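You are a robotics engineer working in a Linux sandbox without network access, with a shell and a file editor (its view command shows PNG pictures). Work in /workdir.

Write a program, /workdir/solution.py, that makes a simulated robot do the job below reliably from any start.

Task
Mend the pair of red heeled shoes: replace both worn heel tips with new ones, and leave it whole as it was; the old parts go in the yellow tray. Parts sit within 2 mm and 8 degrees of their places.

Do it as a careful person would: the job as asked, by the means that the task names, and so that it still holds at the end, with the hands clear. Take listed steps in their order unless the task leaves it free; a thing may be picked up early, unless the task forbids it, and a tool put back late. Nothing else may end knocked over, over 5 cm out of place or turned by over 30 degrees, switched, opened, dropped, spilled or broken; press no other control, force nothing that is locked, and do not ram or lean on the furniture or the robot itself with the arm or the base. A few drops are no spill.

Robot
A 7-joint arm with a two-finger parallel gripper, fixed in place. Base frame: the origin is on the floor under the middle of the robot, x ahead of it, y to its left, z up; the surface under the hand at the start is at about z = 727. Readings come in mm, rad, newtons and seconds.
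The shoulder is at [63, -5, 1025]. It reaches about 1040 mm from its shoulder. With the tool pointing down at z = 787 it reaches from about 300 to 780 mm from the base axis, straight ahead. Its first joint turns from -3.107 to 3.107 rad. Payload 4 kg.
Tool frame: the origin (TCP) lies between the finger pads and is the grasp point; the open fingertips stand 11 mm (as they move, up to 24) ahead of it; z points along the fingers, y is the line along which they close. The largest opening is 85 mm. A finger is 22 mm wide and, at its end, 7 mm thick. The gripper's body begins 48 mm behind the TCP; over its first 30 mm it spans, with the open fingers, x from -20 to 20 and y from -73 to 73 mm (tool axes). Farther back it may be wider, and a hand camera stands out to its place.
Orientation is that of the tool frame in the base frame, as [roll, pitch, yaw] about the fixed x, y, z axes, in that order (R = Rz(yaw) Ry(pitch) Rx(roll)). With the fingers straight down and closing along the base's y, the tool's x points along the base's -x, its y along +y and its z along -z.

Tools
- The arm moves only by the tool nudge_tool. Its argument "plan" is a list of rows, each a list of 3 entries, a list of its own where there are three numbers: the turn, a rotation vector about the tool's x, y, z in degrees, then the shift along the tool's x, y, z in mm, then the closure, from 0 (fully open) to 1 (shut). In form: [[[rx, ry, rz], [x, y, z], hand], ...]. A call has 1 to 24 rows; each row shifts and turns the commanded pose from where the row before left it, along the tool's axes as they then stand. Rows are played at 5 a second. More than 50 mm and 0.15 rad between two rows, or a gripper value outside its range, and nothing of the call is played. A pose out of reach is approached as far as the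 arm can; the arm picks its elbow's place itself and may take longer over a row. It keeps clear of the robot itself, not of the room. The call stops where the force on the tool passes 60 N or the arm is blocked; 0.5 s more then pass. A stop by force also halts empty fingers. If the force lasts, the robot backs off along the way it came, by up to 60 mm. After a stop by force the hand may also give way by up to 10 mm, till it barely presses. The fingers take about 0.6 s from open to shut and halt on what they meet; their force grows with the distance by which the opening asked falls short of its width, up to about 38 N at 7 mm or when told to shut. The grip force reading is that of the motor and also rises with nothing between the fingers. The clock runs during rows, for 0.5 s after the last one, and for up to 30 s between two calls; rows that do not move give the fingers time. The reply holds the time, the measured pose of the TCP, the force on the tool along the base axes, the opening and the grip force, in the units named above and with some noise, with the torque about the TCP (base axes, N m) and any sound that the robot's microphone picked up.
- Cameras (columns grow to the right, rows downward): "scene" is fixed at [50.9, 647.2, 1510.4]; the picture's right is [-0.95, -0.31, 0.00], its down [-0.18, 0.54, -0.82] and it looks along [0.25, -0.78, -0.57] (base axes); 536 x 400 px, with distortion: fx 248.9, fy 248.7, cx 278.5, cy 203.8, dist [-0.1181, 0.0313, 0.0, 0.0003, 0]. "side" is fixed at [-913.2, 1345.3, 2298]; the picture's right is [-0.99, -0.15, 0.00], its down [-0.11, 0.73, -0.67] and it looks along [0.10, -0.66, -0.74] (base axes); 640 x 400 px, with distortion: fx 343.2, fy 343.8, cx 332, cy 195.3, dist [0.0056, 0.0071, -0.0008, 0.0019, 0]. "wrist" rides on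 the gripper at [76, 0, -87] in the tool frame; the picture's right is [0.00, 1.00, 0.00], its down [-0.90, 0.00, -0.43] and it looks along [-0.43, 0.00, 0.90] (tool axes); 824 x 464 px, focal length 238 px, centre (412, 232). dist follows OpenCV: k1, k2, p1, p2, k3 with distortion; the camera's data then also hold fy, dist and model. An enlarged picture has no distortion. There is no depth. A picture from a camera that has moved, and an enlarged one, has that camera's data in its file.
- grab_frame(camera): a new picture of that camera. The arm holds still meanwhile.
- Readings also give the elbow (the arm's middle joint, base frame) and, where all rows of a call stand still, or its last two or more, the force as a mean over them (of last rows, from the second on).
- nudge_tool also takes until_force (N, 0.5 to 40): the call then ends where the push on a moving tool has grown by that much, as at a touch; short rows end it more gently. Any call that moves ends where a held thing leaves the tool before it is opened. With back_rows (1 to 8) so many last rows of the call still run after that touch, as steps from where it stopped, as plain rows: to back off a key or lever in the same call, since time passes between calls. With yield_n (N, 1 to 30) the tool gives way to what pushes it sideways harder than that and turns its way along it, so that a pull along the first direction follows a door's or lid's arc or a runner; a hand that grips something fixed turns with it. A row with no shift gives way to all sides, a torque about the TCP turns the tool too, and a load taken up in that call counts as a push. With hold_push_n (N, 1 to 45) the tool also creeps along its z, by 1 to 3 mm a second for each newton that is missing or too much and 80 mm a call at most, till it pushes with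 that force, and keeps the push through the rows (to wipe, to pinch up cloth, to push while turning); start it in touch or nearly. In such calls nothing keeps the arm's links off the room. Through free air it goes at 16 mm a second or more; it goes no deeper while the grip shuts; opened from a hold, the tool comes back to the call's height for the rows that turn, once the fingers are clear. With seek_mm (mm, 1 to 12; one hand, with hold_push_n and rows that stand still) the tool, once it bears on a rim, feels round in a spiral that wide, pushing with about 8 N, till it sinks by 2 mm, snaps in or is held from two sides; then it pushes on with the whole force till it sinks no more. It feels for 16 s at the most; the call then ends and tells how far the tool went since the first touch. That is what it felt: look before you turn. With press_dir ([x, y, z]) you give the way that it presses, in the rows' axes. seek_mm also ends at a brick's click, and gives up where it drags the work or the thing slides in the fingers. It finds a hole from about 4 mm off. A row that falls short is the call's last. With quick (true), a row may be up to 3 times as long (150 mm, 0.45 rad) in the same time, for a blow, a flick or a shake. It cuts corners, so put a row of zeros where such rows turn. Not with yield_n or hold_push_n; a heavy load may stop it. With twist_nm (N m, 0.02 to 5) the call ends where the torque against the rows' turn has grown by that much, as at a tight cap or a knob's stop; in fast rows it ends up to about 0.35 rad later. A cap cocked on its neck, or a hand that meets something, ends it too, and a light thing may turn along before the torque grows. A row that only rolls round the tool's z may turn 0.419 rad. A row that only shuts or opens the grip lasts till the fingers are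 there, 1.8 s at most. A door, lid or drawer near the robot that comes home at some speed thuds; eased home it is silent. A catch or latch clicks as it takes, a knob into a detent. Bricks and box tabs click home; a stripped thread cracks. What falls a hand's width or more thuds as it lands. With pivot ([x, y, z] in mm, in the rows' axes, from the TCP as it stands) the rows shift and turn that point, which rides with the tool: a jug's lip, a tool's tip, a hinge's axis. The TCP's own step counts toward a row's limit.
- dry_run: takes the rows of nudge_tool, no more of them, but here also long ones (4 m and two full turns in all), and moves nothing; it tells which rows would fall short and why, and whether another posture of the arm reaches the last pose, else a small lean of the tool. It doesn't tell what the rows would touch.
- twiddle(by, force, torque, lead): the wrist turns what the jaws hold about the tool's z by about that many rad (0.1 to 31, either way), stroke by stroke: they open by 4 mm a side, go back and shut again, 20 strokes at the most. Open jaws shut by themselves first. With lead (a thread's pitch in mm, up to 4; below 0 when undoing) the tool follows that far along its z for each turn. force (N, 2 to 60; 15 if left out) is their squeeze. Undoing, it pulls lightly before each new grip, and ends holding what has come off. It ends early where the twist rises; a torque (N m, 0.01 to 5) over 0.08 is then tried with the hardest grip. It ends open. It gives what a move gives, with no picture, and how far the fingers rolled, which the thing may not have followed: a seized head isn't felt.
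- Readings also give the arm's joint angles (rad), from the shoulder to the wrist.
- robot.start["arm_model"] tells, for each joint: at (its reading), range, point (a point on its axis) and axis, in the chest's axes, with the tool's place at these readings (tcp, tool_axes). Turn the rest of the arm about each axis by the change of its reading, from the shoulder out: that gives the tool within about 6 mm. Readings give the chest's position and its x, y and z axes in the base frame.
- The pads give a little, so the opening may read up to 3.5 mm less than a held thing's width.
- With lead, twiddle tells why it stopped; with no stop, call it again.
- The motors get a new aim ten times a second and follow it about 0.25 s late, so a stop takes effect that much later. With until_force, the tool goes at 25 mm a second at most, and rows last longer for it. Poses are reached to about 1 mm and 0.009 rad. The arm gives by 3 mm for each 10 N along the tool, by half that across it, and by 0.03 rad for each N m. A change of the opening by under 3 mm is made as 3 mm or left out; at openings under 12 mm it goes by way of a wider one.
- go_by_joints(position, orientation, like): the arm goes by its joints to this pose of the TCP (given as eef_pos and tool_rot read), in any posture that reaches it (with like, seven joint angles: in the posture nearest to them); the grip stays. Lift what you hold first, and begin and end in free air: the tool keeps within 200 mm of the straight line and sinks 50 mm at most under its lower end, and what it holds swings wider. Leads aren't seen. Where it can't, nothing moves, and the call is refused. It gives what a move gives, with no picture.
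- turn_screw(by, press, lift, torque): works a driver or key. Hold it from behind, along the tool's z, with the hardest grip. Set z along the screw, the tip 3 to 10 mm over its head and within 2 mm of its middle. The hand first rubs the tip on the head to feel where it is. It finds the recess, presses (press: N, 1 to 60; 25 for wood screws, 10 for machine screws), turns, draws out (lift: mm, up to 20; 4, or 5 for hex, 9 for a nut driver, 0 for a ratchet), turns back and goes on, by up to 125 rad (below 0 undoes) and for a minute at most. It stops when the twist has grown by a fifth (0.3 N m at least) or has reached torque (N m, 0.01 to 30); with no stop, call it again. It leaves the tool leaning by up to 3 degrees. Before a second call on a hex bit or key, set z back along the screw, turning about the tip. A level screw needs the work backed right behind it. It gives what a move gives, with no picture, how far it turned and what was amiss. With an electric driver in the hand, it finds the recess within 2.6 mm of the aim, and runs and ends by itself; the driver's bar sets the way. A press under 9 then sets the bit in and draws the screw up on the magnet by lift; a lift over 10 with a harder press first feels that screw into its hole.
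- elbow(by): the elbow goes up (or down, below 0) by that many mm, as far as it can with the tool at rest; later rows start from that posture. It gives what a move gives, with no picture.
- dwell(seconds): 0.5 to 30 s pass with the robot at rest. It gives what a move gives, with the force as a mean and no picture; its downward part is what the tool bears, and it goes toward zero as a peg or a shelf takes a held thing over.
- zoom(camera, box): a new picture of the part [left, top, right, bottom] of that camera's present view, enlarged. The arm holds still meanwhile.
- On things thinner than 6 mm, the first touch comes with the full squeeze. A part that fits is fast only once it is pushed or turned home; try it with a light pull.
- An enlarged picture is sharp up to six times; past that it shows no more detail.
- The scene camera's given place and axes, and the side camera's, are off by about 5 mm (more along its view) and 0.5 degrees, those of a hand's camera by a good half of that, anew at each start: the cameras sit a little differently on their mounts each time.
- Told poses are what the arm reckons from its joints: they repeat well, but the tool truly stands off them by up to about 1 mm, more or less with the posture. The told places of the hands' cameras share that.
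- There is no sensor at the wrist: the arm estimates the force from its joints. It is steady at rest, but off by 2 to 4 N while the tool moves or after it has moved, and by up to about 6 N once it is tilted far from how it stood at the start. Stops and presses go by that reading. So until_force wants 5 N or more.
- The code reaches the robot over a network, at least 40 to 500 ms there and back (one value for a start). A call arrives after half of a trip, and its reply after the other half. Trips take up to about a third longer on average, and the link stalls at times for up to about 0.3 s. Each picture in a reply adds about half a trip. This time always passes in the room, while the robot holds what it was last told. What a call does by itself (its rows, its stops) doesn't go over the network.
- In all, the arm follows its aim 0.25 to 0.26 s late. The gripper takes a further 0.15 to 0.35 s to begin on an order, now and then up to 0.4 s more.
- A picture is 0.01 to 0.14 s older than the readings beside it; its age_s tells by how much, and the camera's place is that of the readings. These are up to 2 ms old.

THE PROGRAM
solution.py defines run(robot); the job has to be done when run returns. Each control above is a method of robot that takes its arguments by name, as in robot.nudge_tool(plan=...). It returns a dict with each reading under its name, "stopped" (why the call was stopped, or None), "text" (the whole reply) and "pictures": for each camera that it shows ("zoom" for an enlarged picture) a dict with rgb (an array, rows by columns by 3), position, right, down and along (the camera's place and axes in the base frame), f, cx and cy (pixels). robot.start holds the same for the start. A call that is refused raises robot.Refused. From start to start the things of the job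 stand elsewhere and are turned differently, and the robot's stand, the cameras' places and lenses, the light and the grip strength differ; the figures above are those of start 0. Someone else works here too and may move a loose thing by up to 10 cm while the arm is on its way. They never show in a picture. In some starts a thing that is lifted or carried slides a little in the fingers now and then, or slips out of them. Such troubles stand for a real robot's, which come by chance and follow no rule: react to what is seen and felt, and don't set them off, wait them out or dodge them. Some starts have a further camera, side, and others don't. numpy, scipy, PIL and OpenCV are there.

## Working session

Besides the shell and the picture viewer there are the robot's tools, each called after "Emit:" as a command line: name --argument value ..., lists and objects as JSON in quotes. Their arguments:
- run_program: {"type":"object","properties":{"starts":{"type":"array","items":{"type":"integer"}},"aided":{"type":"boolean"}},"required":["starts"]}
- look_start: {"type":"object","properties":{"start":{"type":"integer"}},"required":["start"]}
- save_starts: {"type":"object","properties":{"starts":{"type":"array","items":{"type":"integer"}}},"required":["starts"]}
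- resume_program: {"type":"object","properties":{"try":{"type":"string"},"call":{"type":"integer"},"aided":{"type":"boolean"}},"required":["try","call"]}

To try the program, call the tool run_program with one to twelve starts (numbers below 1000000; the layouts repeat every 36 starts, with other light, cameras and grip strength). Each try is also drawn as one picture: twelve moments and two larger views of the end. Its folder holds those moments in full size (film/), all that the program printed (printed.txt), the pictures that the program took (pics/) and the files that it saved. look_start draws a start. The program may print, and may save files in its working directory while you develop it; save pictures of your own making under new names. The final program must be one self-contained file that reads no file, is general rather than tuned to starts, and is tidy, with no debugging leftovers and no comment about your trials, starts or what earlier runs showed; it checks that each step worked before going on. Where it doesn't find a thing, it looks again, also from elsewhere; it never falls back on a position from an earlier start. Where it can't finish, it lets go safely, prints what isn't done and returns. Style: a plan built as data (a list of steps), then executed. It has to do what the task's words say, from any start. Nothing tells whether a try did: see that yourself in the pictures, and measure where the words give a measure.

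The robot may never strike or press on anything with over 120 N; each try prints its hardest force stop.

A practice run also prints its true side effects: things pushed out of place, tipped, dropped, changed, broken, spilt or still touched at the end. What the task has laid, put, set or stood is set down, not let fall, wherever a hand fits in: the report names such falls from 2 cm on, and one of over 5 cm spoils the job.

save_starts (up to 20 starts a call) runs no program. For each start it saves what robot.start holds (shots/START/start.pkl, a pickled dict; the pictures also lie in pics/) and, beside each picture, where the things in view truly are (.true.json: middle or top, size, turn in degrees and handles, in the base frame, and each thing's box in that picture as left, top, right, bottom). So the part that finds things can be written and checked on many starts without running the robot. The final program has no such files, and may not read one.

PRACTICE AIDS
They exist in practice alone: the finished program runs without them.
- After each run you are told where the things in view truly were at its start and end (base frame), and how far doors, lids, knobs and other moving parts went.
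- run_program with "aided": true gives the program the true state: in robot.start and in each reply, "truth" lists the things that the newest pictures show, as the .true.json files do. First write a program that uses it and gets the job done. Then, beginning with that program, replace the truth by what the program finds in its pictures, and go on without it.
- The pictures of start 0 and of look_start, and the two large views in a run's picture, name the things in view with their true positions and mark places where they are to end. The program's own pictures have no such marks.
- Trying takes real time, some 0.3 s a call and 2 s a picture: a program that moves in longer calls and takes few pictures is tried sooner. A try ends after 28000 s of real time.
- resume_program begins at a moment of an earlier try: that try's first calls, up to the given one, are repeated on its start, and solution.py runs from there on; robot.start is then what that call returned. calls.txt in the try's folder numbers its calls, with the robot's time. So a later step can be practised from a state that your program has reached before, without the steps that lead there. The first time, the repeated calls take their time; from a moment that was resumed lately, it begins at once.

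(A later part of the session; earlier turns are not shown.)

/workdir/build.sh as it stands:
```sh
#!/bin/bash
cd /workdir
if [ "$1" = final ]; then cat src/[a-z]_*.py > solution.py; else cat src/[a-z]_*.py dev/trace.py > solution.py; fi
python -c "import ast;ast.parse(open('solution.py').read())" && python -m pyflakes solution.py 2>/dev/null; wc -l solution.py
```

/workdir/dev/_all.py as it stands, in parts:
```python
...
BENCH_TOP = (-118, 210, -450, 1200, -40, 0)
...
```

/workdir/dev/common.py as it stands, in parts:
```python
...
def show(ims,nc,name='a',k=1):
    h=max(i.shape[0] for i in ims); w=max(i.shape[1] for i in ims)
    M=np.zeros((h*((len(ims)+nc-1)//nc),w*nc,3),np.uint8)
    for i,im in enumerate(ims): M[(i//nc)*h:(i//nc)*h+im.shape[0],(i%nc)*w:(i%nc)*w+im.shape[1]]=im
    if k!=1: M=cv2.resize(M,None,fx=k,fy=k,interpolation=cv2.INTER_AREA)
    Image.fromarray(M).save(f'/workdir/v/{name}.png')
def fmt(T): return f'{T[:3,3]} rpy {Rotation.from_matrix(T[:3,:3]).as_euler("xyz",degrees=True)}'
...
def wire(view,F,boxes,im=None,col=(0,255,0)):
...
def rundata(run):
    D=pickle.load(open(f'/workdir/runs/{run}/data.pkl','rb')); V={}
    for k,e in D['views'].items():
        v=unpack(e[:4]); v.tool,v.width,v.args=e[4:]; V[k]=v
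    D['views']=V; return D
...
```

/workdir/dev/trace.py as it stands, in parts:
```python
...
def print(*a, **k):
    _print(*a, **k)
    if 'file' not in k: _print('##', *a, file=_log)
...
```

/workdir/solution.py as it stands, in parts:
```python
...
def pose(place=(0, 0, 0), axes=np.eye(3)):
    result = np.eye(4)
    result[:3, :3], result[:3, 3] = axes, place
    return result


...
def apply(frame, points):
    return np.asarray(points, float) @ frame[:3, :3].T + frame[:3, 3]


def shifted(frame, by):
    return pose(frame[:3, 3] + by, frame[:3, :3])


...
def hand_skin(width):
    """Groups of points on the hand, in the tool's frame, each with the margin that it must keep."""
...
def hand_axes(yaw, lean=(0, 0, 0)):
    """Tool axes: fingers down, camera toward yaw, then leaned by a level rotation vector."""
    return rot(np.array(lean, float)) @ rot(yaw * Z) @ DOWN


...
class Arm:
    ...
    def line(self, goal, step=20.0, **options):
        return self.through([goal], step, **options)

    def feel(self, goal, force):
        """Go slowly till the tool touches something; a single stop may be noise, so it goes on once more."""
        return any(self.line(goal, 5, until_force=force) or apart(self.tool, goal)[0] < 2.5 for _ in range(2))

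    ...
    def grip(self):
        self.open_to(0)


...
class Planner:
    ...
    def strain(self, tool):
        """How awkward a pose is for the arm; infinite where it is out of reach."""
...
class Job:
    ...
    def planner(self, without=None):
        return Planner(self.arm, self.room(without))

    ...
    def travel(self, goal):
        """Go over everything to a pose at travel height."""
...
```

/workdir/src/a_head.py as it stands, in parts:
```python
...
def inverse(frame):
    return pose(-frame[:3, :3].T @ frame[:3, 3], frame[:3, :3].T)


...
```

Emit:
run_program --starts '[1,7,9,16]'

```text
start 1: the program ran to its end; ended at 580 s after 312 calls; force stops 0; side effects: none; picture: runs/023_start1/film.png
truly, at the start (base frame, mm): black heel tip middle [630.0, 77.0, 733.0], turned 178.0 degrees; black heel tip middle [541.0, 39.0, 733.0], turned 76.0 degrees; worn heel tip middle [599.0, -112.0, 863.0], turned -2.0 degrees; worn heel tip middle [602.0, -8.0, 863.0], turned -2.0 degrees; scrap top [616.0, -261.0, 727.0], turned -92.0 degrees
truly, at the end (base frame, mm): black heel tip middle [839.0, 209.0, 710.0], turned -25.0 degrees; black heel tip middle [584.0, 184.0, 734.0], turned -150.0 degrees; worn heel tip middle [599.0, -112.0, 863.0], turned -2.0 degrees; worn heel tip middle [602.0, -8.0, 863.0], turned -2.0 degrees; scrap top [616.0, -261.0, 727.0], turned -92.0 degrees; yellow tray middle [616.0, -261.0, 737.0], turned -92.0 degrees; blue centre cleat middle [556.0, 258.0, 742.0], turned -92.0 degrees; short orange stud middle [558.0, 304.0, 743.0], turned -92.0 degrees
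Not done: tray (<<run_path>.View object at 0x7f688b7463f0>).

start 7: the program ran to its end; ended at 656 s after 411 calls; force stops 0; side effects: ht scrap was pushed out of place; ht tip1 is still touched; picture: runs/023_start7/film.png
truly, at the start (base frame, mm): black heel tip middle [558.0, 312.0, 750.0], turned -23.0 degrees; black heel tip middle [635.0, 374.0, 750.0], turned -176.0 degrees; worn heel tip middle [573.0, 30.0, 879.0], turned 5.0 degrees; worn heel tip middle [564.0, 133.0, 879.0], turned 5.0 degrees; scrap top [608.0, -116.0, 743.0], turned -85.0 degrees; blue centre cleat middle [485.0, 392.0, 758.0], turned -85.0 degrees; yellow tray middle [608.0, -116.0, 753.0], turned -85.0 degrees; short orange stud middle [481.0, 438.0, 759.0], turned -85.0 degrees
truly, at the end (base frame, mm): black heel tip middle [558.0, 312.0, 750.0], turned -23.0 degrees; black heel tip middle [596.0, -244.0, 792.0], turned 88.0 degrees; worn heel tip middle [573.0, 30.0, 879.0], turned 5.0 degrees; worn heel tip middle [564.0, 133.0, 879.0], turned 5.0 degrees; scrap top [610.0, -299.0, 743.0], turned -72.0 degrees; yellow tray middle [610.0, -299.0, 753.0], turned -72.0 degrees
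Trying again: the fingers met something on the way in.
Trying again: the fingers met something on the way in.
Trying again: the fingers met something on the way in.
Trying again: the fingers met something on the way in.
Trying again: the fingers met something on the way in.
Trying again: the fingers met something on the way in.
Trying again: the fingers met something on the way in.
Trying again: the fingers met something on the way in.
Trying again: the fingers met something on the way in.
Trying again: the fingers met something on the way in.
Trying again: the fingers met something on the way in.
Trying again: the fingers met something on the way in.
Trying again: the fingers met something on the way in.
Trying again: the fingers met something on the way in.
Trying again: the tip met something on the way down.
Trying again: the tip met something on the way down.
Trying again: the tip met something on the way down.
Trying again: the tip met something on the way down.
Trying again: the tip met something on the way down.
Trying again: the tip met something on the way down.
Trying again: the tip met something on the way down.
Trying again: the tip met something on the way down.
Trying again: the tip met something on the way down.
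Trying again: the tip met something on the way down.
Trying again: the tip met something on the way down.
Trying again: the tip met something on the way down.
Trying again: the tip met something on the way down.
Trying again: the tip met something on the way down.
Trying again: the tip met something on the way down.
Trying again: the tip met something on the way down.
Trying again: the tip met something on the way down.
Trying again: the tip met something on the way down.
Not done: tray (<<run_path>.View object at 0x7feb9d04a300>).
Not done: drop 2 (the fingers met something on the way in).
Not done: drop 3 (the tip met something on the way down).
Not done: last (the tip met something on the way down).
Not done: take the hand clear (the tip met something on the way down).

start 9: the program ran to its end; ended at 465 s after 270 calls; force stops 0; side effects: ht tip1 on the floor; picture: runs/023_start9/film.png
truly, at the start (base frame, mm): black heel tip middle [206.0, 376.0, 733.0], turned -26.0 degrees; black heel tip middle [159.0, 600.0, 733.0], turned 111.0 degrees; worn heel tip middle [357.0, 352.0, 862.0], turned 51.0 degrees; worn heel tip middle [277.0, 418.0, 862.0], turned 51.0 degrees; scrap top [485.0, 276.0, 726.0], turned -39.0 degrees
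truly, at the end (base frame, mm): black heel tip middle [113.0, 516.0, 733.0], turned 0.0 degrees; black heel tip middle [519.0, 372.0, 2.0], turned 130.0 degrees; worn heel tip middle [357.0, 352.0, 862.0], turned 51.0 degrees; worn heel tip middle [277.0, 418.0, 862.0], turned 51.0 degrees; scrap top [485.0, 277.0, 726.0], turned -40.0 degrees; yellow tray middle [485.0, 277.0, 736.0], turned -40.0 degrees; blue centre cleat middle [37.0, 544.0, 741.0], turned -39.0 degrees; short orange stud middle [1.0, 573.0, 742.0], turned -39.0 degrees
Trying again: a new tip slipped out of the fingers.
Not done: tray (<<run_path>.View object at 0x7f1441146300>).

start 16: the program ran to its end; ended at 2414 s after 1267 calls; force stops 0; side effects: none; picture: runs/023_start16/film.png
truly, at the start (base frame, mm): black heel tip middle [695.0, 135.0, 744.0], turned 53.0 degrees; black heel tip middle [596.0, 228.0, 744.0], turned -168.0 degrees; worn heel tip middle [539.0, -69.0, 873.0], turned -6.0 degrees; worn heel tip middle [550.0, 35.0, 873.0], turned -6.0 degrees; scrap top [545.0, -218.0, 737.0], turned -96.0 degrees; yellow tray middle [545.0, -218.0, 747.0], turned -96.0 degrees
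truly, at the end (base frame, mm): black heel tip middle [482.0, -337.0, 750.0], turned 151.0 degrees; black heel tip middle [510.0, -182.0, 751.0], turned 85.0 degrees; worn heel tip middle [539.0, -69.0, 873.0], turned -6.0 degrees; worn heel tip middle [550.0, 35.0, 873.0], turned -6.0 degrees; scrap top [545.0, -219.0, 737.0], turned -96.0 degrees; yellow tray middle [545.0, -219.0, 747.0], turned -96.0 degrees; blue centre cleat middle [524.0, 304.0, 752.0], turned -96.0 degrees; short orange stud middle [528.0, 350.0, 753.0], turned -96.0 degrees
Trying again: the new tip does not sit right in the fingers.
Trying again: the new tip does not sit right in the fingers.
Trying again: the new tip does not sit right in the fingers.
Trying again: the new tip does not sit right in the fingers.
Trying again: the new tip does not sit right in the fingers.
Trying again: the new tip does not sit right in the fingers.
Trying again: the new tip does not sit right in the fingers.
Trying again: the new tip does not sit right in the fingers.
Trying again: the new tip does not sit right in the fingers.
Not done: tray (<<run_path>.View object at 0x7fb775946210>).
Not done: drop 3 (the new tip does not sit right in the fingers).
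Not done: last (the fingers have no room round the new tip).
```

```bash
cd /workdir && W=150 ./lg 023_start7 DROP | grep -v "approach\|search new\| held \[" | awk '/Trying again: the fingers met/{n++} n<3' | tail -60
```

```text
 38 66.3 DROP <[ -16. -223.5 87.6] [178. -25. -34.]>
 43 74.0 find_tip <[ 23.5 -228.6 19.4] [-39. -13. -40.]> agree 0.91 tone 4.25
 45 77.1 find_tip <[ 23.1 -228.2 19.6] [-40. -13. -40.]> agree 0.93 tone 4.25
 46 77.1 grasp_for 12.32 53.96 <[ 26.5 -227.1 34.9] [-175. -8. 93.]> [ 5.4 -7.1 13.1] lean 47 yaw 141 0.9s
 49 86.2 find_tip <[ 22.9 -229.6 21.1] [-41. -14. -40.]> agree 0.93 tone 4.16
 54 94.3 find_held moved (1.80, 0.03) agree 0.72
 54 94.3 lay_aside <[ 0. 52. 149.8] [0. 0. 0.]>
 54 94.3 place_on_bench 2.02 51.50 <[ 32.5 -303.4 35.6] [-170. -21. 9.]> 1.2s
 56 101.8 find_held moved (1.61, 0.04) agree 0.69
 63 112.5 find_tip <[ 36.1 -299.8 16.6] [ -36. 0. -125.]> agree 0.93 tone 4.08
 64 112.5 find_tip <[ 36. -299.8 16.3] [ -36. 0. -125.]> agree 0.93 tone 4.10
 65 112.5 grasp_for 2.00 46.00 <[ 37.9 -301.2 33.3] [-180. 16. -35.]> [-0. -8. 15.2] lean 20 yaw 90 0.0s
 68 120.8 find_tip <[ 35.7 -299.8 16.8] [ -35. 3. -127.]> agree 0.92 tone 4.05
 73 128.9 find_held moved (0.33, 0.02) agree 0.90
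 78 139.1 DROP <[ 64.2 -238.7 101.7] [-164. 7. 5.]>
 83 144.9 find_tip <[ 51.8 -171.4 2.1] [180. -0. 124.]> agree 0.90 tone 4.16
 85 147.9 find_tip <[ 51.9 -172.1 1.9] [180. -0. 124.]> agree 0.94 tone 4.26
 86 147.9 grasp_for 31.47 52.82 <[ 52.1 -168.7 27. ] [-180. 0. -4.]> [ 2.7 2.1 -25.1] lean 180 yaw 127 6.9s
 89 160.4 find_tip <[ 50.8 -173. 2.4] [-180. 0. 124.]> agree 0.89 tone 3.70
 94 173.0 find_held moved (7.64, 0.10) agree 0.56
 94 173.0 lay_aside <[ 0. 52. 149.8] [0. 0. 0.]>
 94 173.0 place_on_bench 21.22 53.70 <[ 0.5 -333.7 34.2] [180. -5. 17.]> 2.2s
 96 180.8 find_held moved (0.48, 0.02) agree 0.59
103 191.6 find_tip <[ 6.7 -338. 1.9] [-180. -0. 140.]> agree 0.93 tone 4.09
105 194.5 find_tip <[ 6.8 -337.9 2.1] [180. -0. 140.]> agree 0.94 tone 4.06
107 194.5 find_tip <[ 0.3 -423.2 8.3] [-108. -24. 25.]> agree 0.62 tone 3.51
107 194.5 examine new [ 12. -440. 14.] -> None
107 194.5 grasp_for 29.04 46.00 <[ 4.5 -336. 28. ] [-180. 0. -40.]> [ 3. 0. -25.9] lean 180 yaw -180 0.9s
110 202.5 find_tip <[ 6.1 -338.2 2.6] [-179. -1. 140.]> agree 0.87 tone 3.70
112 206.5 ! stopped in row 4: the force on the tool changed by as much as was asked; the commanded pos [] F [-0.6 -0.2 0.6] w 45.6 <[ 5.7 -3
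113 208.1 ! stopped in row 3: the force on the tool changed by as much as was asked; the commanded pos [] F [ 1.3 -1. 1.8] w 45.6 <[ 6.1 -3
## Trying again: the fingers met something on the way in.
117 213.3 find_tip <[ 7.4 -338.4 2.4] [180. 1. 140.]> agree 0.92 tone 4.12
118 213.3 find_tip <[ 7.3 -338.3 2.1] [-180. 0. 140.]> agree 0.94 tone 4.10
120 213.3 find_tip <[ -0.6 -432.5 12.3] [73. 1. 17.]> agree 0.58 tone 3.58
120 213.3 examine new [ 8. -440. 14.] -> None
120 213.3 grasp_for 29.04 46.00 <[ 9.6 -340.3 28. ] [180. -0. -40.]> [ -3. 0. -25.9] lean 180 yaw -180 0.7s
123 222.6 find_tip <[ 6.5 -338.5 3.5] [180. -0. 139.]> agree 0.83 tone 3.80
125 226.8 ! stopped in row 5: the force on the tool changed by as much as was asked; the commanded pos [] F [-1.7 0.9 1.5] w 45.6 <[ 8.1 -3
126 228.4 ! stopped in row 3: the force on the tool changed by as much as was asked; the commanded pos [] F [-2.4 0.3 1.3] w 45.6 <[ 8.9 -3
## Trying again: the fingers met something on the way in.
130 233.6 find_tip <[ 8.3 -337.8 2.2] [180. -0. 140.]> agree 0.93 tone 4.14
131 233.6 find_tip <[ 8.3 -337.9 2.2] [-180. -0. 140.]> agree 0.93 tone 4.03
133 233.6 find_tip <[ -1.9 -424.1 8.7] [-108. -27. 26.]> agree 0.60 tone 3.51
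133 233.6 examine new [ 8. -440. 14.] -> None
133 233.6 grasp_for 29.03 46.00 <[ 6. -335.9 28.1] [180. 0. -40.]> [ 3. 0. -25.9] lean 180 yaw -180 0.9s
136 243.3 find_tip <[ 8. -338.2 3.2] [-180. -0. 140.]> agree 0.85 tone 3.71
138 247.1 ! stopped in row 4: the force on the tool changed by as much as was asked; the commanded pos [] F [ 0.4 1.3 -0.4] w 45.6 <[ 5.2 -3
139 248.7 ! stopped in row 3: the force on the tool changed by as much as was asked; the commanded pos [] F [-0.7 1.1 1.6] w 45.6 <[ 5.8 -3
```

```bash
cd /workdir && W=150 ./lg 023_start16 DROP | grep -v "approach\|search new\|lay_aside" | awk '/DROP/{d++} d>=3' | head -50
```

```text
130 249.2 DROP <[ -8.3 -241.9 102.9] [-166. 13. -58.]>
135 256.5 find_tip <[ 31.7 -235.3 1.8] [180. 0. 58.]> agree 0.94 tone 4.32
137 259.3 find_tip <[ 31.5 -235.5 1.7] [-180. 0. 58.]> agree 0.95 tone 4.30
139 259.3 find_tip <[ -17.6 -158.3 20.9] [ 1. 56. 91.]> agree 0.81 tone 4.12
139 259.3 grasp_for 30.84 52.83 <[ 34.4 -229.2 29.8] [-180. -7. 96.]> [ 6.8 -0.9 -28.1] lean 173 yaw 142 6.7s
142 274.5 find_tip <[ 32.3 -236.8 3.2] [180. 0. 58.]> agree 0.91 tone 3.98
145 280.3 held [-9.6 -3.5 27.6] [167.8 -56.7 -11. ] w 38.8
147 282.4 find_held moved (14.06, 0.36) agree 0.59
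147 282.4 held [-18.7 -0.8 38. ] [158.7 -51.5 -40.1] w 38.8
147 282.4 place_on_bench 21.46 50.80 <[ 25.2 -328.2 43.8] [180. -28. 12.]> 0.2s
150 290.2 find_held moved (5.83, 0.10) agree 0.63
150 290.2 held [-22.6 -0.1 42.2] [155.2 -49.7 -47.7] w 38.8
157 301.1 find_tip <[ 37.1 -321.1 -0.8] [180. 2. -8.]> agree 0.95 tone 4.28
159 303.8 find_tip <[ 37.6 -321.3 -1.2] [-180. 0. -8.]> agree 0.96 tone 4.27
160 303.8 grasp_for 22.20 45.97 <[ 39.3 -309.8 27.7] [180. -45. -98.]> [ 0. -11.6 -28.8] lean 135 yaw -90 0.4s
163 313.2 find_tip <[ 38.5 -321.1 -1.3] [-180. -0. -8.]> agree 0.95 tone 3.91
166 319.0 held [-12.1 0.2 29.2] [-100.9 -100.8 42.1] w 32.4
168 321.1 find_held moved (1.64, 0.11) agree 0.88
168 321.1 held [-12.2 0.1 30.8] [-104.7 -104.8 36.4] w 32.4
168 321.1 place_on_bench 21.15 44.40 <[ 30.9 -318.5 33.2] [ 179. -39. -114.]> 0.2s
170 324.2 find_held moved (0.24, 0.01) agree 0.86
170 324.2 held [-12.3 0.1 31. ] [-105.2 -104.6 35.5] w 32.4
177 337.8 find_tip <[ 25.5 -326.7 -1.4] [-180. 0. -23.]> agree 0.95 tone 4.27
178 337.8 find_tip <[ 25.5 -326.7 -1.6] [-180. 0. -23.]> agree 0.96 tone 4.32
179 337.8 grasp_for 22.37 45.97 <[ 30. -316. 27.3] [ 180. -45. -113.]> [ 0. -11.6 -28.8] lean 135 yaw -90 0.4s
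182 349.1 find_tip <[ 26.7 -326.6 -1.3] [-180. -0. -23.]> agree 0.95 tone 3.93
185 355.4 held [-12.4 -0.3 28.8] [-100.6 -101.2 41.6] w 32.4
187 357.5 find_held moved (1.91, 0.11) agree 0.86
187 357.5 held [-12.3 0.1 30.7] [-104.7 -105. 36.1] w 32.4
187 357.5 place_on_bench 21.04 44.40 <[ 30.7 -318.8 33.2] [ 179. -39. -114.]> 0.1s
189 360.1 find_held moved (0.10, 0.01) agree 0.86
189 360.1 held [-12.4 0. 30.8] [-104.9 -104.9 35.2] w 32.4
196 373.6 find_tip <[ 25.8 -326.9 -1.3] [180. 0. -23.]> agree 0.95 tone 4.30
197 373.6 find_tip <[ 25.8 -326.9 -1.4] [-180. 0. -23.]> agree 0.96 tone 4.26
198 373.6 grasp_for 22.29 45.97 <[ 30.3 -316.2 27.4] [ 180. -45. -113.]> [ 0. -11.6 -28.8] lean 135 yaw -90 0.4s
201 385.0 find_tip <[ 26.7 -326.9 -1.2] [-180. -0. -23.]> agree 0.95 tone 3.94
204 390.8 held [-12.4 0.1 28.4] [-101. -100.8 41.8] w 32.4
206 392.8 find_held moved (1.27, 0.10) agree 0.87
206 392.8 held [-12.3 -0.1 29.6] [-104.6 -104.3 37. ] w 32.4
206 392.8 place_on_bench 21.07 44.40 <[ 30.4 -318.8 32.2] [ 180. -39. -114.]> 0.1s
208 395.5 find_held moved (0.72, 0.09) agree 0.88
208 395.5 held [-12.2 -0.1 30.3] [-107.6 -107.1 32.4] w 32.4
215 409.0 find_tip <[ 25.6 -326.4 -1.2] [180. 0. -25.]> agree 0.96 tone 4.18
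216 409.0 find_tip <[ 25.6 -326.5 -1.4] [-180. 0. -25.]> agree 0.95 tone 4.22
217 409.0 grasp_for 22.30 45.97 <[ 30.5 -316. 27.4] [ 180. -45. -115.]> [ 0. -11.6 -28.8] lean 135 yaw -90 0.4s
220 420.4 find_tip <[ 26.5 -326.6 -1.4] [-180. -0. -25.]> agree 0.95 tone 3.94
223 426.2 held [-12.3 0.4 28.6] [-100.6 -101.1 41.7] w 32.4
225 428.2 find_held moved (1.80, 0.11) agree 0.85
225 428.2 held [-12.4 0.1 30.3] [-104.4 -104.9 36.4] w 32.4
225 428.2 place_on_bench 21.06 44.40 <[ 30.7 -318.8 32.9] [ 179. -39. -114.]> 0.1s
```

```bash
cd /workdir && for s in 9 1; do W=135 ./lg 023_start$s DROP | grep "DROP\|grasp_for\|find_held\|place_on\|##\|stopped\|find_tip.*agree 0.[89]" | awk '/find_tip/{if(p)next; p=1} !/find_tip/{p=0} 1'; echo; done; W=135 ./lg 023_start16 DROP | tail -12
```

```text
 37 57.3 DROP <[ 32.1 -161.3 81.8] [-157. -2. -37.]>
 42 64.2 find_tip <[ 43.7 -167.6 20.6] [ 49. -15. 30.]> agree 0.92 tone 4.02
 45 66.2 grasp_for 12.74 49.80 <[ 36.5 -170.4 40.8] [-154. 1. -49.]> [-2.5 16.9 12.4] lean 45 yaw -75 0.8s
 48 73.0 find_tip <[ 44.6 -167.4 22.9] [ 50. -15. 30.]> agree 0.96 tone 4.09
 53 80.2 find_held moved (0.91, 0.02) agree 0.93
 53 80.2 place_on_bench 1.75 47.90 <[ 25.4 -335.6 39.2] [-171. -10. -10.]> 0.9s
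 55 86.4 find_held moved (0.01, 0.00) agree 0.94
 62 95.0 find_tip <[ 31.9 -333.8 16.9] [36. 0. 72.]> agree 0.94 tone 4.12
 64 95.0 grasp_for 1.17 46.00 <[ 35.6 -334.9 32.4] [180. 21. -19.]> [-0. 6.1 15.1] lean 15 yaw -90 0.0s
 67 101.0 find_tip <[ 31.1 -334. 16.9] [35. 0. 71.]> agree 0.94 tone 4.01
 72 108.0 find_held moved (0.46, 0.01) agree 0.88
 76 118.2 DROP <[-17.8 180.8 91.7] [-158. -10. 24.]>
 81 124.8 find_tip <[-40.7 232.7 -0.8] [-180. 0. -66.]> agree 0.93 tone 4.26
 85 126.9 grasp_for 23.55 46.00 <[-45.5 242.9 28.3] [-180. -45. -66.]> [-11.6 0. -28.8] lean 135 yaw 180 5.8s
 88 140.2 find_tip <[-39.9 231.5 0.2] [180. 0. -66.]> agree 0.95 tone 4.17
 93 147.0 find_held moved (1.67, 0.10) agree 0.88
 93 147.0 place_on_bench 21.44 44.30 <[-36.5 247.9 32.7] [180. -39. -50.]> 0.7s
 95 149.9 find_held moved (0.19, 0.01) agree 0.88
102 160.3 find_tip <[-30.9 241.3 -0.5] [180. 0. -51.]> agree 0.96 tone 4.32
105 160.3 grasp_for 22.98 46.00 <[-38.1 250.2 28.3] [-180. 45. 129.]> [-11.6 0. -28.8] lean 135 yaw 0 0.4s
108 170.9 find_tip <[-30.7 240. 0.5] [-180. -0. -50.]> agree 0.84 tone 4.56
113 177.7 find_held moved (1.31, 0.02) agree 0.87
113 177.7 place_on_bench 14.72 44.30 <[-42.9 255.3 29.8] [-179. -48. -51.]> 1.0s
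118 190.4 find_held moved (0.14, 0.01) agree 0.83
125 201.3 find_tip <[ 65.1 258.3 19.6] [-0. 2. 60.]> agree 0.94 tone 4.39
129 203.5 grasp_for 1.79 46.00 <[ 70.1 255.5 34.8] [-180. -15. 150.]> [ 0. -6.1 15.1] lean 15 yaw 90 0.0s
133 213.4 find_tip <[ 64.5 257.7 19.5] [ 0. 0. 61.]> agree 0.94 tone 4.19
138 220.1 find_held moved (0.85, 0.01) agree 0.88
144 235.1 DROP <[ 33.2 -308.2 81.5] [-175. 5. -66.]>
149 242.3 find_tip <[ 73.3 -332.6 -1. ] [-180. -0. -111.]> agree 0.94 tone 4.24
152 244.4 grasp_for 25.93 45.97 <[ 62.6 -328. 28.5] [-180. 45. 159.]> [ 0. 11.6 -28.8] lean 135 yaw -90 0.5s
157 257.0 find_tip <[ 74.1 -333.2 0.5] [-180. 0. -111.]> agree 0.82 tone 3.99
162 263.9 find_held moved (0.36, 0.01) agree 0.77
162 263.9 place_on_bench 12.76 44.30 <[ 6.2 -308.8 29.5] [ 180. -48. -111.]> 1.3s
165 272.8 find_held moved (0.14, 0.01) agree 0.85
172 285.2 find_tip <[ -4.6 -335.8 16. ] [ 87. 1. -22.]> agree 0.85 tone 4.23
174 285.2 grasp_for 11.94 45.97 <[ -2.2 -330.8 36.7] [-179. 3. 68.]> [ 0. 20.4 -4.5] lean 90 yaw 90 0.1s
177 292.1 find_tip <[ -4.6 -335.7 16. ] [ 90. 0. -22.]> agree 0.84 tone 3.81
183 300.5 find_held moved (0.74, 0.02) agree 0.82
183 300.5 place_on_bench 5.16 44.30 <[ -19. -326.1 36.2] [-180. 31. 9.]> 5.8s
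185 310.6 find_held moved (0.45, 0.00) agree 0.82
192 319.8 find_tip <[ -24.3 -325.9 17.7] [ 36. -0. -79.]> agree 0.92 tone 4.13
195 321.6 grasp_for 1.18 46.00 <[ -28.2 -326.5 33.4] [180. -21. 11.]> [ 0. 6.1 15.1] lean 15 yaw 90 0.0s
198 326.5 find_tip <[ -24. -325.7 17.2] [ 35. 1. -78.]> agree 0.92 tone 4.02
203 333.2 find_held moved (1.67, 0.03) agree 0.86
207 342.1 DROP <[ -41.1 -181.2 96.7] [-178. -15. 45.]>
212 349.1 find_tip <[ 2.1 -179.5 16.7] [116. 87. 138.]> agree 0.89 tone 4.30
215 351.0 grasp_for 16.36 46.86 <[ -4.1 -185.6 40.9] [-176. -3. 45.]> [-23.3 -1.1 -7.3] lean 90 yaw 22 6.8s
218 363.1 find_tip <[ 1.7 -179.4 20. ] [151. 90. 174.]> agree 0.84 tone 3.94
223 369.8 find_held moved (1.04, 0.01) agree 0.82
223 369.8 place_on_bench 8.20 45.20 <[ -41.9 -326.5 35.1] [ 165. -32. -144.]> 8.1s
226 388.7 ! stopped in row 7: the held thing left the tool; the commanded pose is now the measured one ['heard: thud'] F [ 0. 
## Trying again: a new tip slipped out of the fingers.
232 399.3 find_tip <[-24.7 234.9 15. ] [-21. 89. -71.]> agree 0.94 tone 3.99
235 401.5 grasp_for 13.29 46.00 <[-24.7 233.8 34.1] [-179. 14. -50.]> [-19.7 0. 0.8] lean 75 yaw 0 0.4s
238 407.6 find_tip <[-24.3 234. 16. ] [-160. 90. 150.]> agree 0.86 tone 3.79
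243 414.3 find_held moved (0.72, 0.02) agree 0.84
243 414.3 place_on_bench 4.43 44.30 <[-33. 243.6 37. ] [180. -20. -51.]> 0.1s
245 418.0 find_held moved (1.06, 0.01) agree 0.82
252 428.9 find_tip <[-25.9 236.1 18.1] [ 0. 56. -50.]> agree 0.84 tone 4.32
254 428.9 grasp_for 3.82 46.00 <[-20.4 229.3 32.6] [180. -31. 130.]> [-6.9 0. 15.3] lean 25 yaw 180 0.0s
257 438.3 find_tip <[-26.5 235.4 18.9] [ -0. 56. -51.]> agree 0.82 tone 4.02
263 447.3 find_held moved (1.13, 0.01) agree 0.77
263 447.3 place_on_bench 0.71 44.30 <[-34. 244.5 37.2] [179. 26. 130.]> 0.8s
265 452.0 find_held moved (0.87, 0.02) agree 0.72
## Not done: tray (<<run_path>.View object at 0x7f1441146300>).

 58 98.5 DROP <[-48.1 122.2 83.8] [161. -7. -82.]>
 63 107.2 find_tip <[-88.2 74.5 -1.5] [-180. 0. 145.]> agree 0.90 tone 4.13
 66 109.7 grasp_for 26.08 45.97 <[-94.4 65.3 28. ] [-180. 45. -125.]> [ 0. -11.6 -28.8] lean 135 yaw 90 6.1s
 69 124.9 find_tip <[-88.8 75.2 -0.7] [180. 0. 145.]> agree 0.82 tone 4.19
 74 132.4 find_held moved (0.57, 0.01) agree 0.82
 74 132.4 place_on_bench 12.40 44.50 <[-43. 258.3 29.8] [180. -48. -58.]> 0.7s
 77 142.4 find_held moved (0.55, 0.01) agree 0.86
 85 156.9 find_tip <[ 9.2 234. 16.3] [-35. 1. 177.]> agree 0.93 tone 4.31
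 89 159.4 grasp_for 11.34 53.96 <[ 11.1 238.3 33.4] [-170. -10. 39.]> [ -2.2 -13.1 11.2] lean 21 yaw -137 0.8s
 92 167.3 find_tip <[ 8.6 234.7 18. ] [-36. 0. 177.]> agree 0.86 tone 4.01
 97 174.8 find_held moved (3.42, 0.04) agree 0.63
 97 174.8 place_on_bench 1.66 51.70 <[ 32.7 239.8 33.2] [-170. -8. 46.]> 0.1s
 99 177.5 find_held moved (4.10, 0.01) agree 0.65
106 188.6 find_tip <[ 29.8 234. 16.7] [ -35. 1. -177.]> agree 0.92 tone 4.34
110 191.0 grasp_for 0.77 46.00 <[ 29.7 226.7 30.7] [179. -30. 93.]> [-0. -2. 15.8] lean 5 yaw -90 0.0s
113 199.7 find_tip <[ 28.7 234.4 16.5] [ -35. 1. -177.]> agree 0.92 tone 4.16
118 207.1 find_held moved (0.58, 0.02) agree 0.84
122 218.6 DROP <[ 31.2 -308.3 71.2] [177. 5. -3.]>
127 224.5 find_tip <[ 31. -362.1 -1.4] [-180. 0. -76.]> agree 0.92 tone 4.22
130 226.9 grasp_for 25.40 46.00 <[ 28.5 -350.7 27.7] [-180. -45. -76.]> [-11.6 0. -28.8] lean 135 yaw -180 0.4s
133 235.3 find_tip <[ 30.7 -362.1 -1.1] [180. 0. -76.]> agree 0.97 tone 4.00
138 242.9 find_held moved (1.94, 0.11) agree 0.80
138 242.9 place_on_bench 21.20 43.90 <[ 29.4 -320.7 33.8] [-180. -38. -88.]> 0.3s
140 246.1 find_held moved (0.18, 0.01) agree 0.80
147 258.6 find_tip <[ 30.8 -330.2 -3.6] [180. 0. -87.]> agree 0.90 tone 4.25
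149 258.6 grasp_for 23.08 46.00 <[ 30.6 -318.6 28. ] [180. 45. 92.]> [-11.6 -0. -28.8] lean 135 yaw 0 0.5s
152 268.8 find_tip <[ 30.5 -330.5 -0.5] [180. -0. -88.]> agree 0.84 tone 3.89
157 276.6 find_held moved (2.12, 0.01) agree 0.86
157 276.6 place_on_bench 15.21 43.90 <[ 29.2 -309.9 30.2] [-180. -48. -88.]> 1.6s
162 290.6 find_held moved (0.67, 0.01) agree 0.85
169 303.5 find_tip <[ 30.5 -337.9 13.9] [99. 90. 11.]> agree 0.88 tone 4.32
171 303.5 grasp_for 13.55 46.00 <[ 30.3 -333.4 32.8] [-180. 0. -88.]> [-19.4 0. -4.5] lean 90 yaw 0 0.3s
179 319.8 find_held moved (0.64, 0.02) agree 0.76
179 319.8 place_on_bench 6.03 44.50 <[ -48.9 -292.2 35.1] [ 180. -35. -148.]> 9.9s
181 335.1 find_held moved (0.23, 0.01) agree 0.80
189 349.8 find_tip <[ -60.4 -300.6 17.5] [ 1. 56. -148.]> agree 0.84 tone 3.97
191 349.8 grasp_for 4.82 46.00 <[ -67.2 -304.7 33.3] [-180. 27. -149.]> [-8.7 0. 15.2] lean 30 yaw -0 0.0s
194 360.4 find_tip <[ -60.2 -299.7 17.8] [ -0. 53. -149.]> agree 0.90 tone 3.91
199 367.8 find_held moved (0.38, 0.06) agree 0.88
204 384.4 DROP <[ -54.6 -285.5 97.6] [-171. 17. 87.]>
209 393.1 find_tip <[ -70.8 -251.3 -1.2] [180. 0. -81.]> agree 0.94 tone 4.29
212 395.6 grasp_for 26.07 45.97 <[ -82.1 -253.4 28. ] [-180. 45. -171.]> [ 0. 11.6 -28.8] lean 135 yaw -90 0.6s
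216 407.2 find_tip <[ -71.8 -251.3 0. ] [-180. 0. -81.]> agree 0.83 tone 4.47
221 415.2 find_held moved (0.13, 0.01) agree 0.78
221 415.2 place_on_bench 11.61 43.90 <[ -48. -280.2 28.9] [ 179. -48. -117.]> 0.8s
224 423.2 find_held moved (1.08, 0.07) agree 0.72
232 439.1 find_tip <[ -61.9 -307.2 14.4] [ 89. -0. -30.]> agree 0.81 tone 4.40
234 439.1 grasp_for 10.41 45.97 <[ -62.2 -308. 35.9] [180. -15. 61.]> [ 0. 20.7 1. ] lean 75 yaw 90 0.4s
237 447.6 find_tip <[ -62.5 -307.4 16.3] [ 90. 0. -30.]> agree 0.84 tone 4.16
242 454.9 find_held moved (3.62, 0.03) agree 0.82
242 454.9 place_on_bench 2.00 44.50 <[ -54.4 -311.8 32.2] [180. 42. 61.]> 0.2s
244 459.1 find_held moved (0.21, 0.01) agree 0.85
251 470.9 find_tip <[ -61.5 -327.1 16.3] [ 35. 0. -28.]> agree 0.95 tone 4.02
253 470.9 grasp_for 2.56 46.00 <[ -61.6 -327.7 33.8] [-179. -10. 62.]> [ 0. 9.9 15.3] lean 25 yaw 90 0.0s
256 478.8 find_tip <[ -62.4 -327.2 16.3] [ 35. 1. -28.]> agree 0.91 tone 3.89
261 486.2 find_held moved (0.25, 0.01) agree 0.86
266 499.8 DROP <[135.2 200.6 95.2] [-177. -9. -67.]>
275 512.0 find_tip <[-27.7 234.1 14.8] [ -89. 1. -148.]> agree 0.93 tone 4.17
278 514.8 grasp_for 10.33 45.97 <[-29.4 236.7 36. ] [180. -29. 122.]> [ 0. -20.4 -3.1] lean 60 yaw -90 0.4s
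281 523.9 find_tip <[-28.3 233.8 16.5] [ -91. 1. -148.]> agree 0.81 tone 4.13
286 531.8 find_held moved (1.40, 0.02) agree 0.86
286 531.8 place_on_bench 1.95 44.50 <[-36.8 257.5 28.9] [179. 25. 122.]> 0.3s
288 536.2 find_held moved (0.24, 0.01) agree 0.83
295 549.1 find_tip <[-25.8 240.9 16.7] [ -35. 1. -149.]> agree 0.92 tone 4.33
297 549.1 grasp_for 0.80 46.00 <[-23.3 236.1 31.5] [-178. 25. -58.]> [ 0. -4.1 15.5] lean 10 yaw 90 0.0s
300 557.4 find_tip <[-26.8 241.4 16.4] [ -35. 0. -148.]> agree 0.94 tone 4.13
305 565.0 find_held moved (0.78, 0.01) agree 0.88
305 565.0 place_on_bench 0.24 44.50 <[-28.8 245.9 37.5] [-179. -10. -58.]> 0.8s
307 569.2 find_held moved (0.12, 0.01) agree 0.88
## Not done: tray (<<run_path>.View object at 0x7f688b7463f0>).

1251 2355.0 place_on_bench 13.67 44.40 <[ -20.2 -309.9 31.9] [179. 44. 67.]> 1.6s
1251 2355.0 approach <[ -20.2 -309.9 31.9] [179. 44. 67.]>
1256 2369.7 find_held moved (1.65, 0.05) agree 0.83
1256 2369.7 held [-11.3 -0.3 31. ] [-95.1 -99.8 41.3] w 32.0
1260 2378.2 search new
1263 2382.0 find_tip <[ -20.9 -146.6 22.8] [ 59. -9. -175.]> agree 0.66 tone 3.45
1265 2385.9 find_tip <[ -17.3 -159.2 21.2] [ 1. 52. 91.]> agree 0.82 tone 3.97
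1266 2385.9 grasp_for inf None None 24.1s
1266 2385.9 clear_hands
## Not done: tray (<<run_path>.View object at 0x7fb775946210>).
Not done: drop 3 (the new tip does not sit right in the fingers).
Not done: last (the fingers have no room round the new tip).
```

```bash
cd /workdir/dev && cat > t15.py <<'E'
from common import *
ims=[]
for run in ('022_start30','020_start17'):
    D=rundata(run); V=D['views']; B=D['bench']
    ks=[k for k,v in V.items() if not v.args]
    k=max(ks,key=lambda k:(inverse(B)@V[k].frame)[0,3])
    ims+= [wire(V[ks[0]],B,[BENCH_TOP,(212,213,-450,800,0,100)]), wire(V[k],B,[BENCH_TOP,(212,213,-450,800,0,100)])]
    print(k,fmt(inverse(B)@V[k].frame))
show(ims,2)
E
python t15.py
```

```text
81 [151.84 129.19 304.18] rpy [154.38  -0.02 -90.29]
110 [150.6  146.14 300.69] rpy [154.24  -0.08 -90.15]
```

View /workdir/v/a.png

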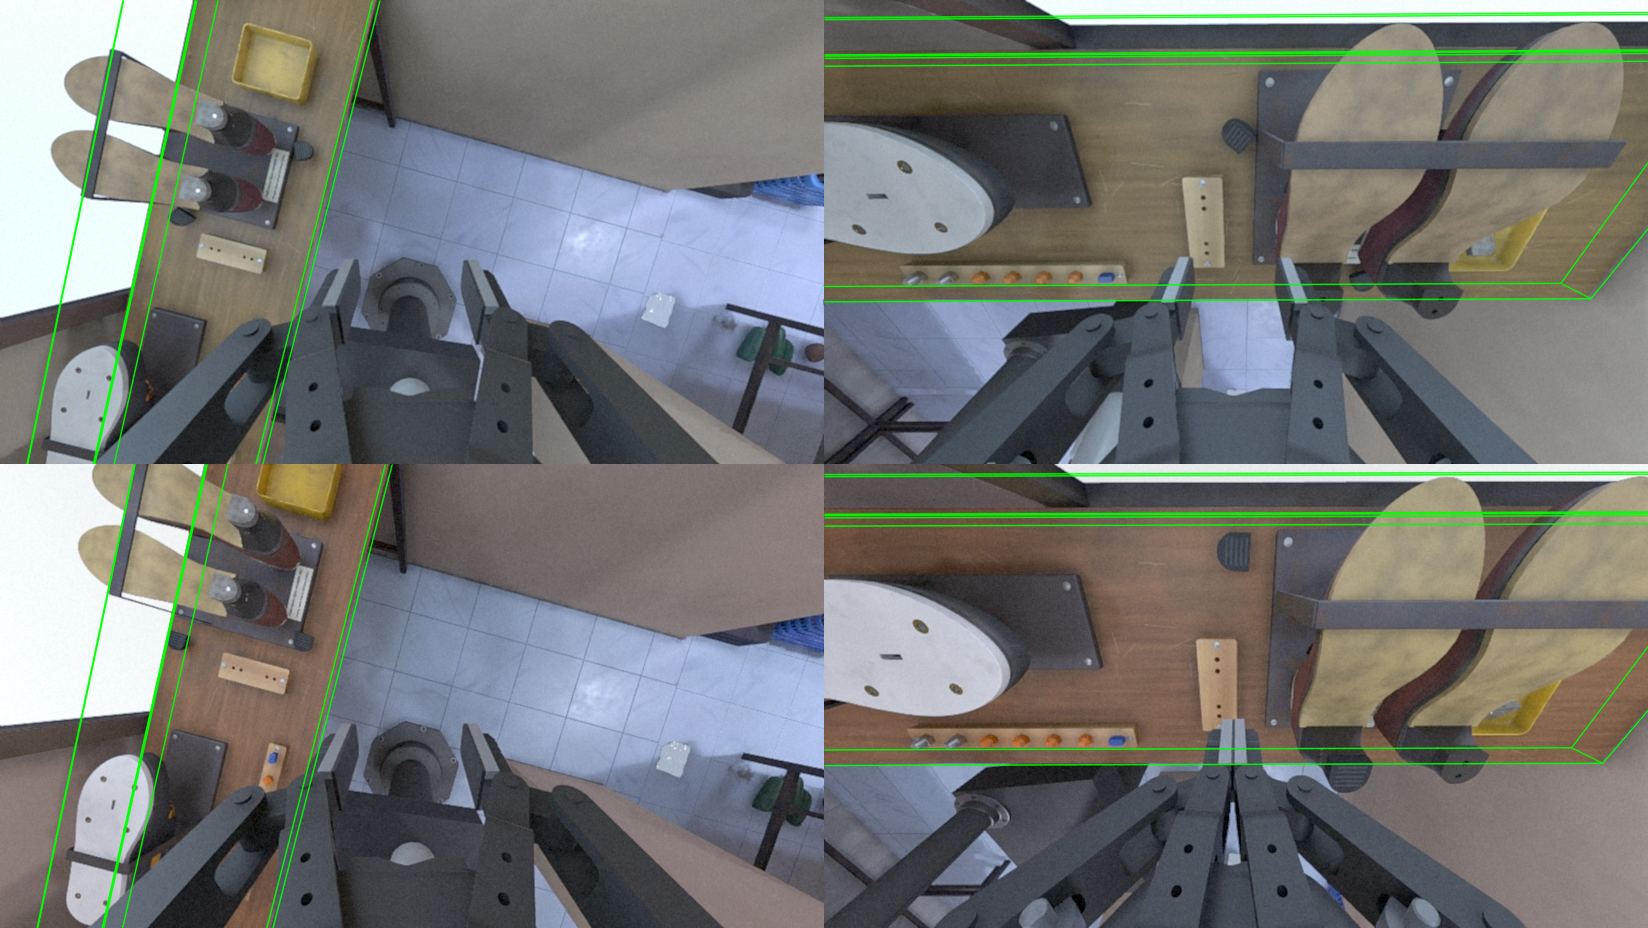

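```bash
cd /workdir && grep -B8 -A8 "left the tool" runs/023_start9/log.txt | cut -c1-260 | sed 's/  */ /g'; cat > dev/exp4.py <<'E'

def _probe(job):
    arm = job.arm; arm.grip()
    for y, z in ((200, 40), (200, 130), (200, 300), (-250, 100)):
        t = job.bench @ pose((150, y, z), hand_axes(0, (0, -0.75, 0)))
        if job.planner().strain(t) == np.inf: continue
        job.travel(job.bench @ pose((100, y, max(z, 215)), hand_axes(0, (0, -0.75, 0)))); arm.line(t)
        arm.feel(shifted(t, 150 * job.bench[:3, 0]), 7)
        pts = apply(inverse(job.bench) @ arm.tool, np.vstack([p for p, m in hand_skin(0)]))
        print('WALL', y, z, pts[pts[:, 0].argmax()], bool(arm.stopped))
        arm.line(shifted(t, -50 * job.bench[:3, 0]))
PLAN = [PLAN[0], ('probe', _probe, ())]
E
./build.sh && cat dev/exp4.py >> solution.py
```

```text
218 363.1 close_on new <[ 1.7 -179.4 20. ] [151. 90. 174.]> <[ -4.6 -183.2 43.2] [-180. 0. 45.]>
221 367.9 held [ 7.2 1.7 23.8] [ 17.6 88.9 -17.7] w 33.2
223 369.8 find_held moved (1.04, 0.01) agree 0.82
223 369.8 measure_held -> True
223 369.8 held [ 7.7 1.9 22.9] [ 17.7 89.4 -17.4] w 33.2
223 369.8 lay_aside <[ 0. 52. 149.8] [0. 0. 0.]>
223 369.8 place_on_bench 8.20 45.20 <[ -41.9 -326.5 35.1] [ 165. -32. -144.]> 8.1s
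223 369.8 approach <[ -41.9 -326.5 35.1] [ 165. -32. -144.]>
226 388.7 ! stopped in row 7: the held thing left the tool; the commanded pose is now the measured one ['heard: thud'] F [ 0. 0.9 -2.5] w 0.0 <[ -38.1 -333.4 215.4] [ 165. -31. -144.]> aim z -0.49 
## Trying again: a new tip slipped out of the fingers.
226 388.7 search new
227 394.2 ! None ['heard: thud, thud, thud'] F [ 0.7 0.7 -0.1] w 0.0 <[ -91.8 -333. 215. ] [180. 1. -6.]> aim z 0.40 
232 399.3 find_tip <[-24.7 234.9 15. ] [-21. 89. -71.]> agree 0.94 tone 3.99
232 399.3 examine new [-28. 238. 14.] -> Tip(new,<[-24.7 234.9 15. ] [-21. 89. -71.]>)
232 399.3 look_closely Tip(new,<[-24.7 234.9 15. ] [-21. 89. -71.]>) 0.80
234 401.5 find_tip <[-24.8 234.3 14.4] [ 30. 89. -21.]> agree 0.88 tone 4.30
234 401.5 examine new [-27.6 238.4 15. ] 0.80 (<[-24.7 234.9 15. ] [-21. 89. -71.]>) -> Tip(new,<[-24.8 234.3 14.4] [ 30. 89. -21.]>)
1762 solution.py
```

Emit:
run_program --starts '[23,26,27]'

```text
start 23: the program ran to its end; ended at 83 s after 37 calls; force stops 0; side effects: none; picture: runs/024_start23/film.png
truly, at the start (base frame, mm): black heel tip middle [326.0, 380.0, 748.0], turned -3.0 degrees; black heel tip middle [239.0, 419.0, 751.0], turned 134.0 degrees; worn heel tip middle [409.0, 222.0, 879.0], turned 44.0 degrees; worn heel tip middle [337.0, 297.0, 879.0], turned 44.0 degrees; scrap top [528.0, 131.0, 743.0], turned -46.0 degrees; blue centre cleat middle [113.0, 450.0, 757.0], turned -46.0 degrees; short orange stud middle [81.0, 483.0, 759.0], turned -46.0 degrees; short orange stud middle [49.0, 516.0, 759.0], turned -46.0 degrees; short orange stud middle [17.0, 549.0, 759.0], turned -46.0 degrees; short orange stud middle [-15.0, 582.0, 759.0], turned -46.0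 degrees
truly, at the end (base frame, mm): black heel tip middle [326.0, 380.0, 748.0], turned -3.0 degrees; black heel tip middle [239.0, 419.0, 751.0], turned 134.0 degrees; worn heel tip middle [409.0, 222.0, 879.0], turned 44.0 degrees; worn heel tip middle [337.0, 297.0, 879.0], turned 44.0 degrees; scrap top [528.0, 131.0, 743.0], turned -46.0 degrees; yellow tray middle [528.0, 131.0, 753.0], turned -46.0 degrees
WALL 200 40 [245.2 206.4  29.6] True
WALL 200 130 [245.2 193.2 119.9] True
WALL 200 300 [245.3 207.4 289.9] True
WALL -250 100 [ 246.3 -256.7   89.7] True
Both heels have new tips, and the worn ones are in the yellow tray.

start 26: the program ran to its end; ended at 70 s after 37 calls; force stops 0; side effects: none; picture: runs/024_start26/film.png
truly, at the start (base frame, mm): black heel tip middle [166.0, 517.0, 743.0], turned 138.0 degrees; black heel tip middle [63.0, 497.0, 743.0], turned -104.0 degrees; worn heel tip middle [354.0, 410.0, 872.0], turned 95.0 degrees; worn heel tip middle [250.0, 400.0, 872.0], turned 95.0 degrees; scrap top [499.0, 446.0, 736.0], turned 5.0 degrees; yellow tray middle [499.0, 446.0, 746.0], turned 5.0 degrees; blue centre cleat middle [-8.0, 321.0, 751.0], turned 5.0 degrees
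truly, at the end (base frame, mm): black heel tip middle [166.0, 517.0, 743.0], turned 138.0 degrees; worn heel tip middle [354.0, 410.0, 872.0], turned 95.0 degrees; worn heel tip middle [250.0, 400.0, 872.0], turned 95.0 degrees; scrap top [499.0, 446.0, 736.0], turned 5.0 degrees; yellow tray middle [499.0, 446.0, 746.0], turned 5.0 degrees
WALL 200 40 [245.3 206.5  29.8] True
WALL 200 130 [245.7 193.3 119.5] True
WALL 200 300 [245.6 192.7 290.6] True
WALL -250 100 [ 243.7 -258.3   90. ] True
Both heels have new tips, and the worn ones are in the yellow tray.

start 27: the program ran to its end; ended at 70 s after 37 calls; force stops 0; side effects: none; picture: runs/024_start27/film.png
truly, at the start (base frame, mm): black heel tip middle [603.0, 254.0, 746.0], turned 141.0 degrees; black heel tip middle [436.0, -18.0, 746.0], turned -71.0 degrees; worn heel tip middle [501.0, 16.0, 876.0], turned 0.0 degrees; worn heel tip middle [501.0, 120.0, 876.0], turned 0.0 degrees; scrap top [525.0, -132.0, 740.0], turned -90.0 degrees
truly, at the end (base frame, mm): black heel tip middle [603.0, 254.0, 746.0], turned 140.0 degrees; black heel tip middle [436.0, -18.0, 746.0], turned -71.0 degrees; worn heel tip middle [501.0, 16.0, 876.0], turned 0.0 degrees; worn heel tip middle [501.0, 120.0, 876.0], turned 0.0 degrees; scrap top [525.0, -132.0, 740.0], turned -90.0 degrees; yellow tray middle [525.0, -132.0, 750.0], turned -90.0 degrees
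WALL 200 40 [247.1 207.6  29.9] True
WALL 200 130 [246.9 207.5 121. ] True
WALL 200 300 [246.8 192.6 290.3] True
WALL -250 100 [ 244.7 -256.9   90.1] True
Both heels have new tips, and the worn ones are in the yellow tray.
```

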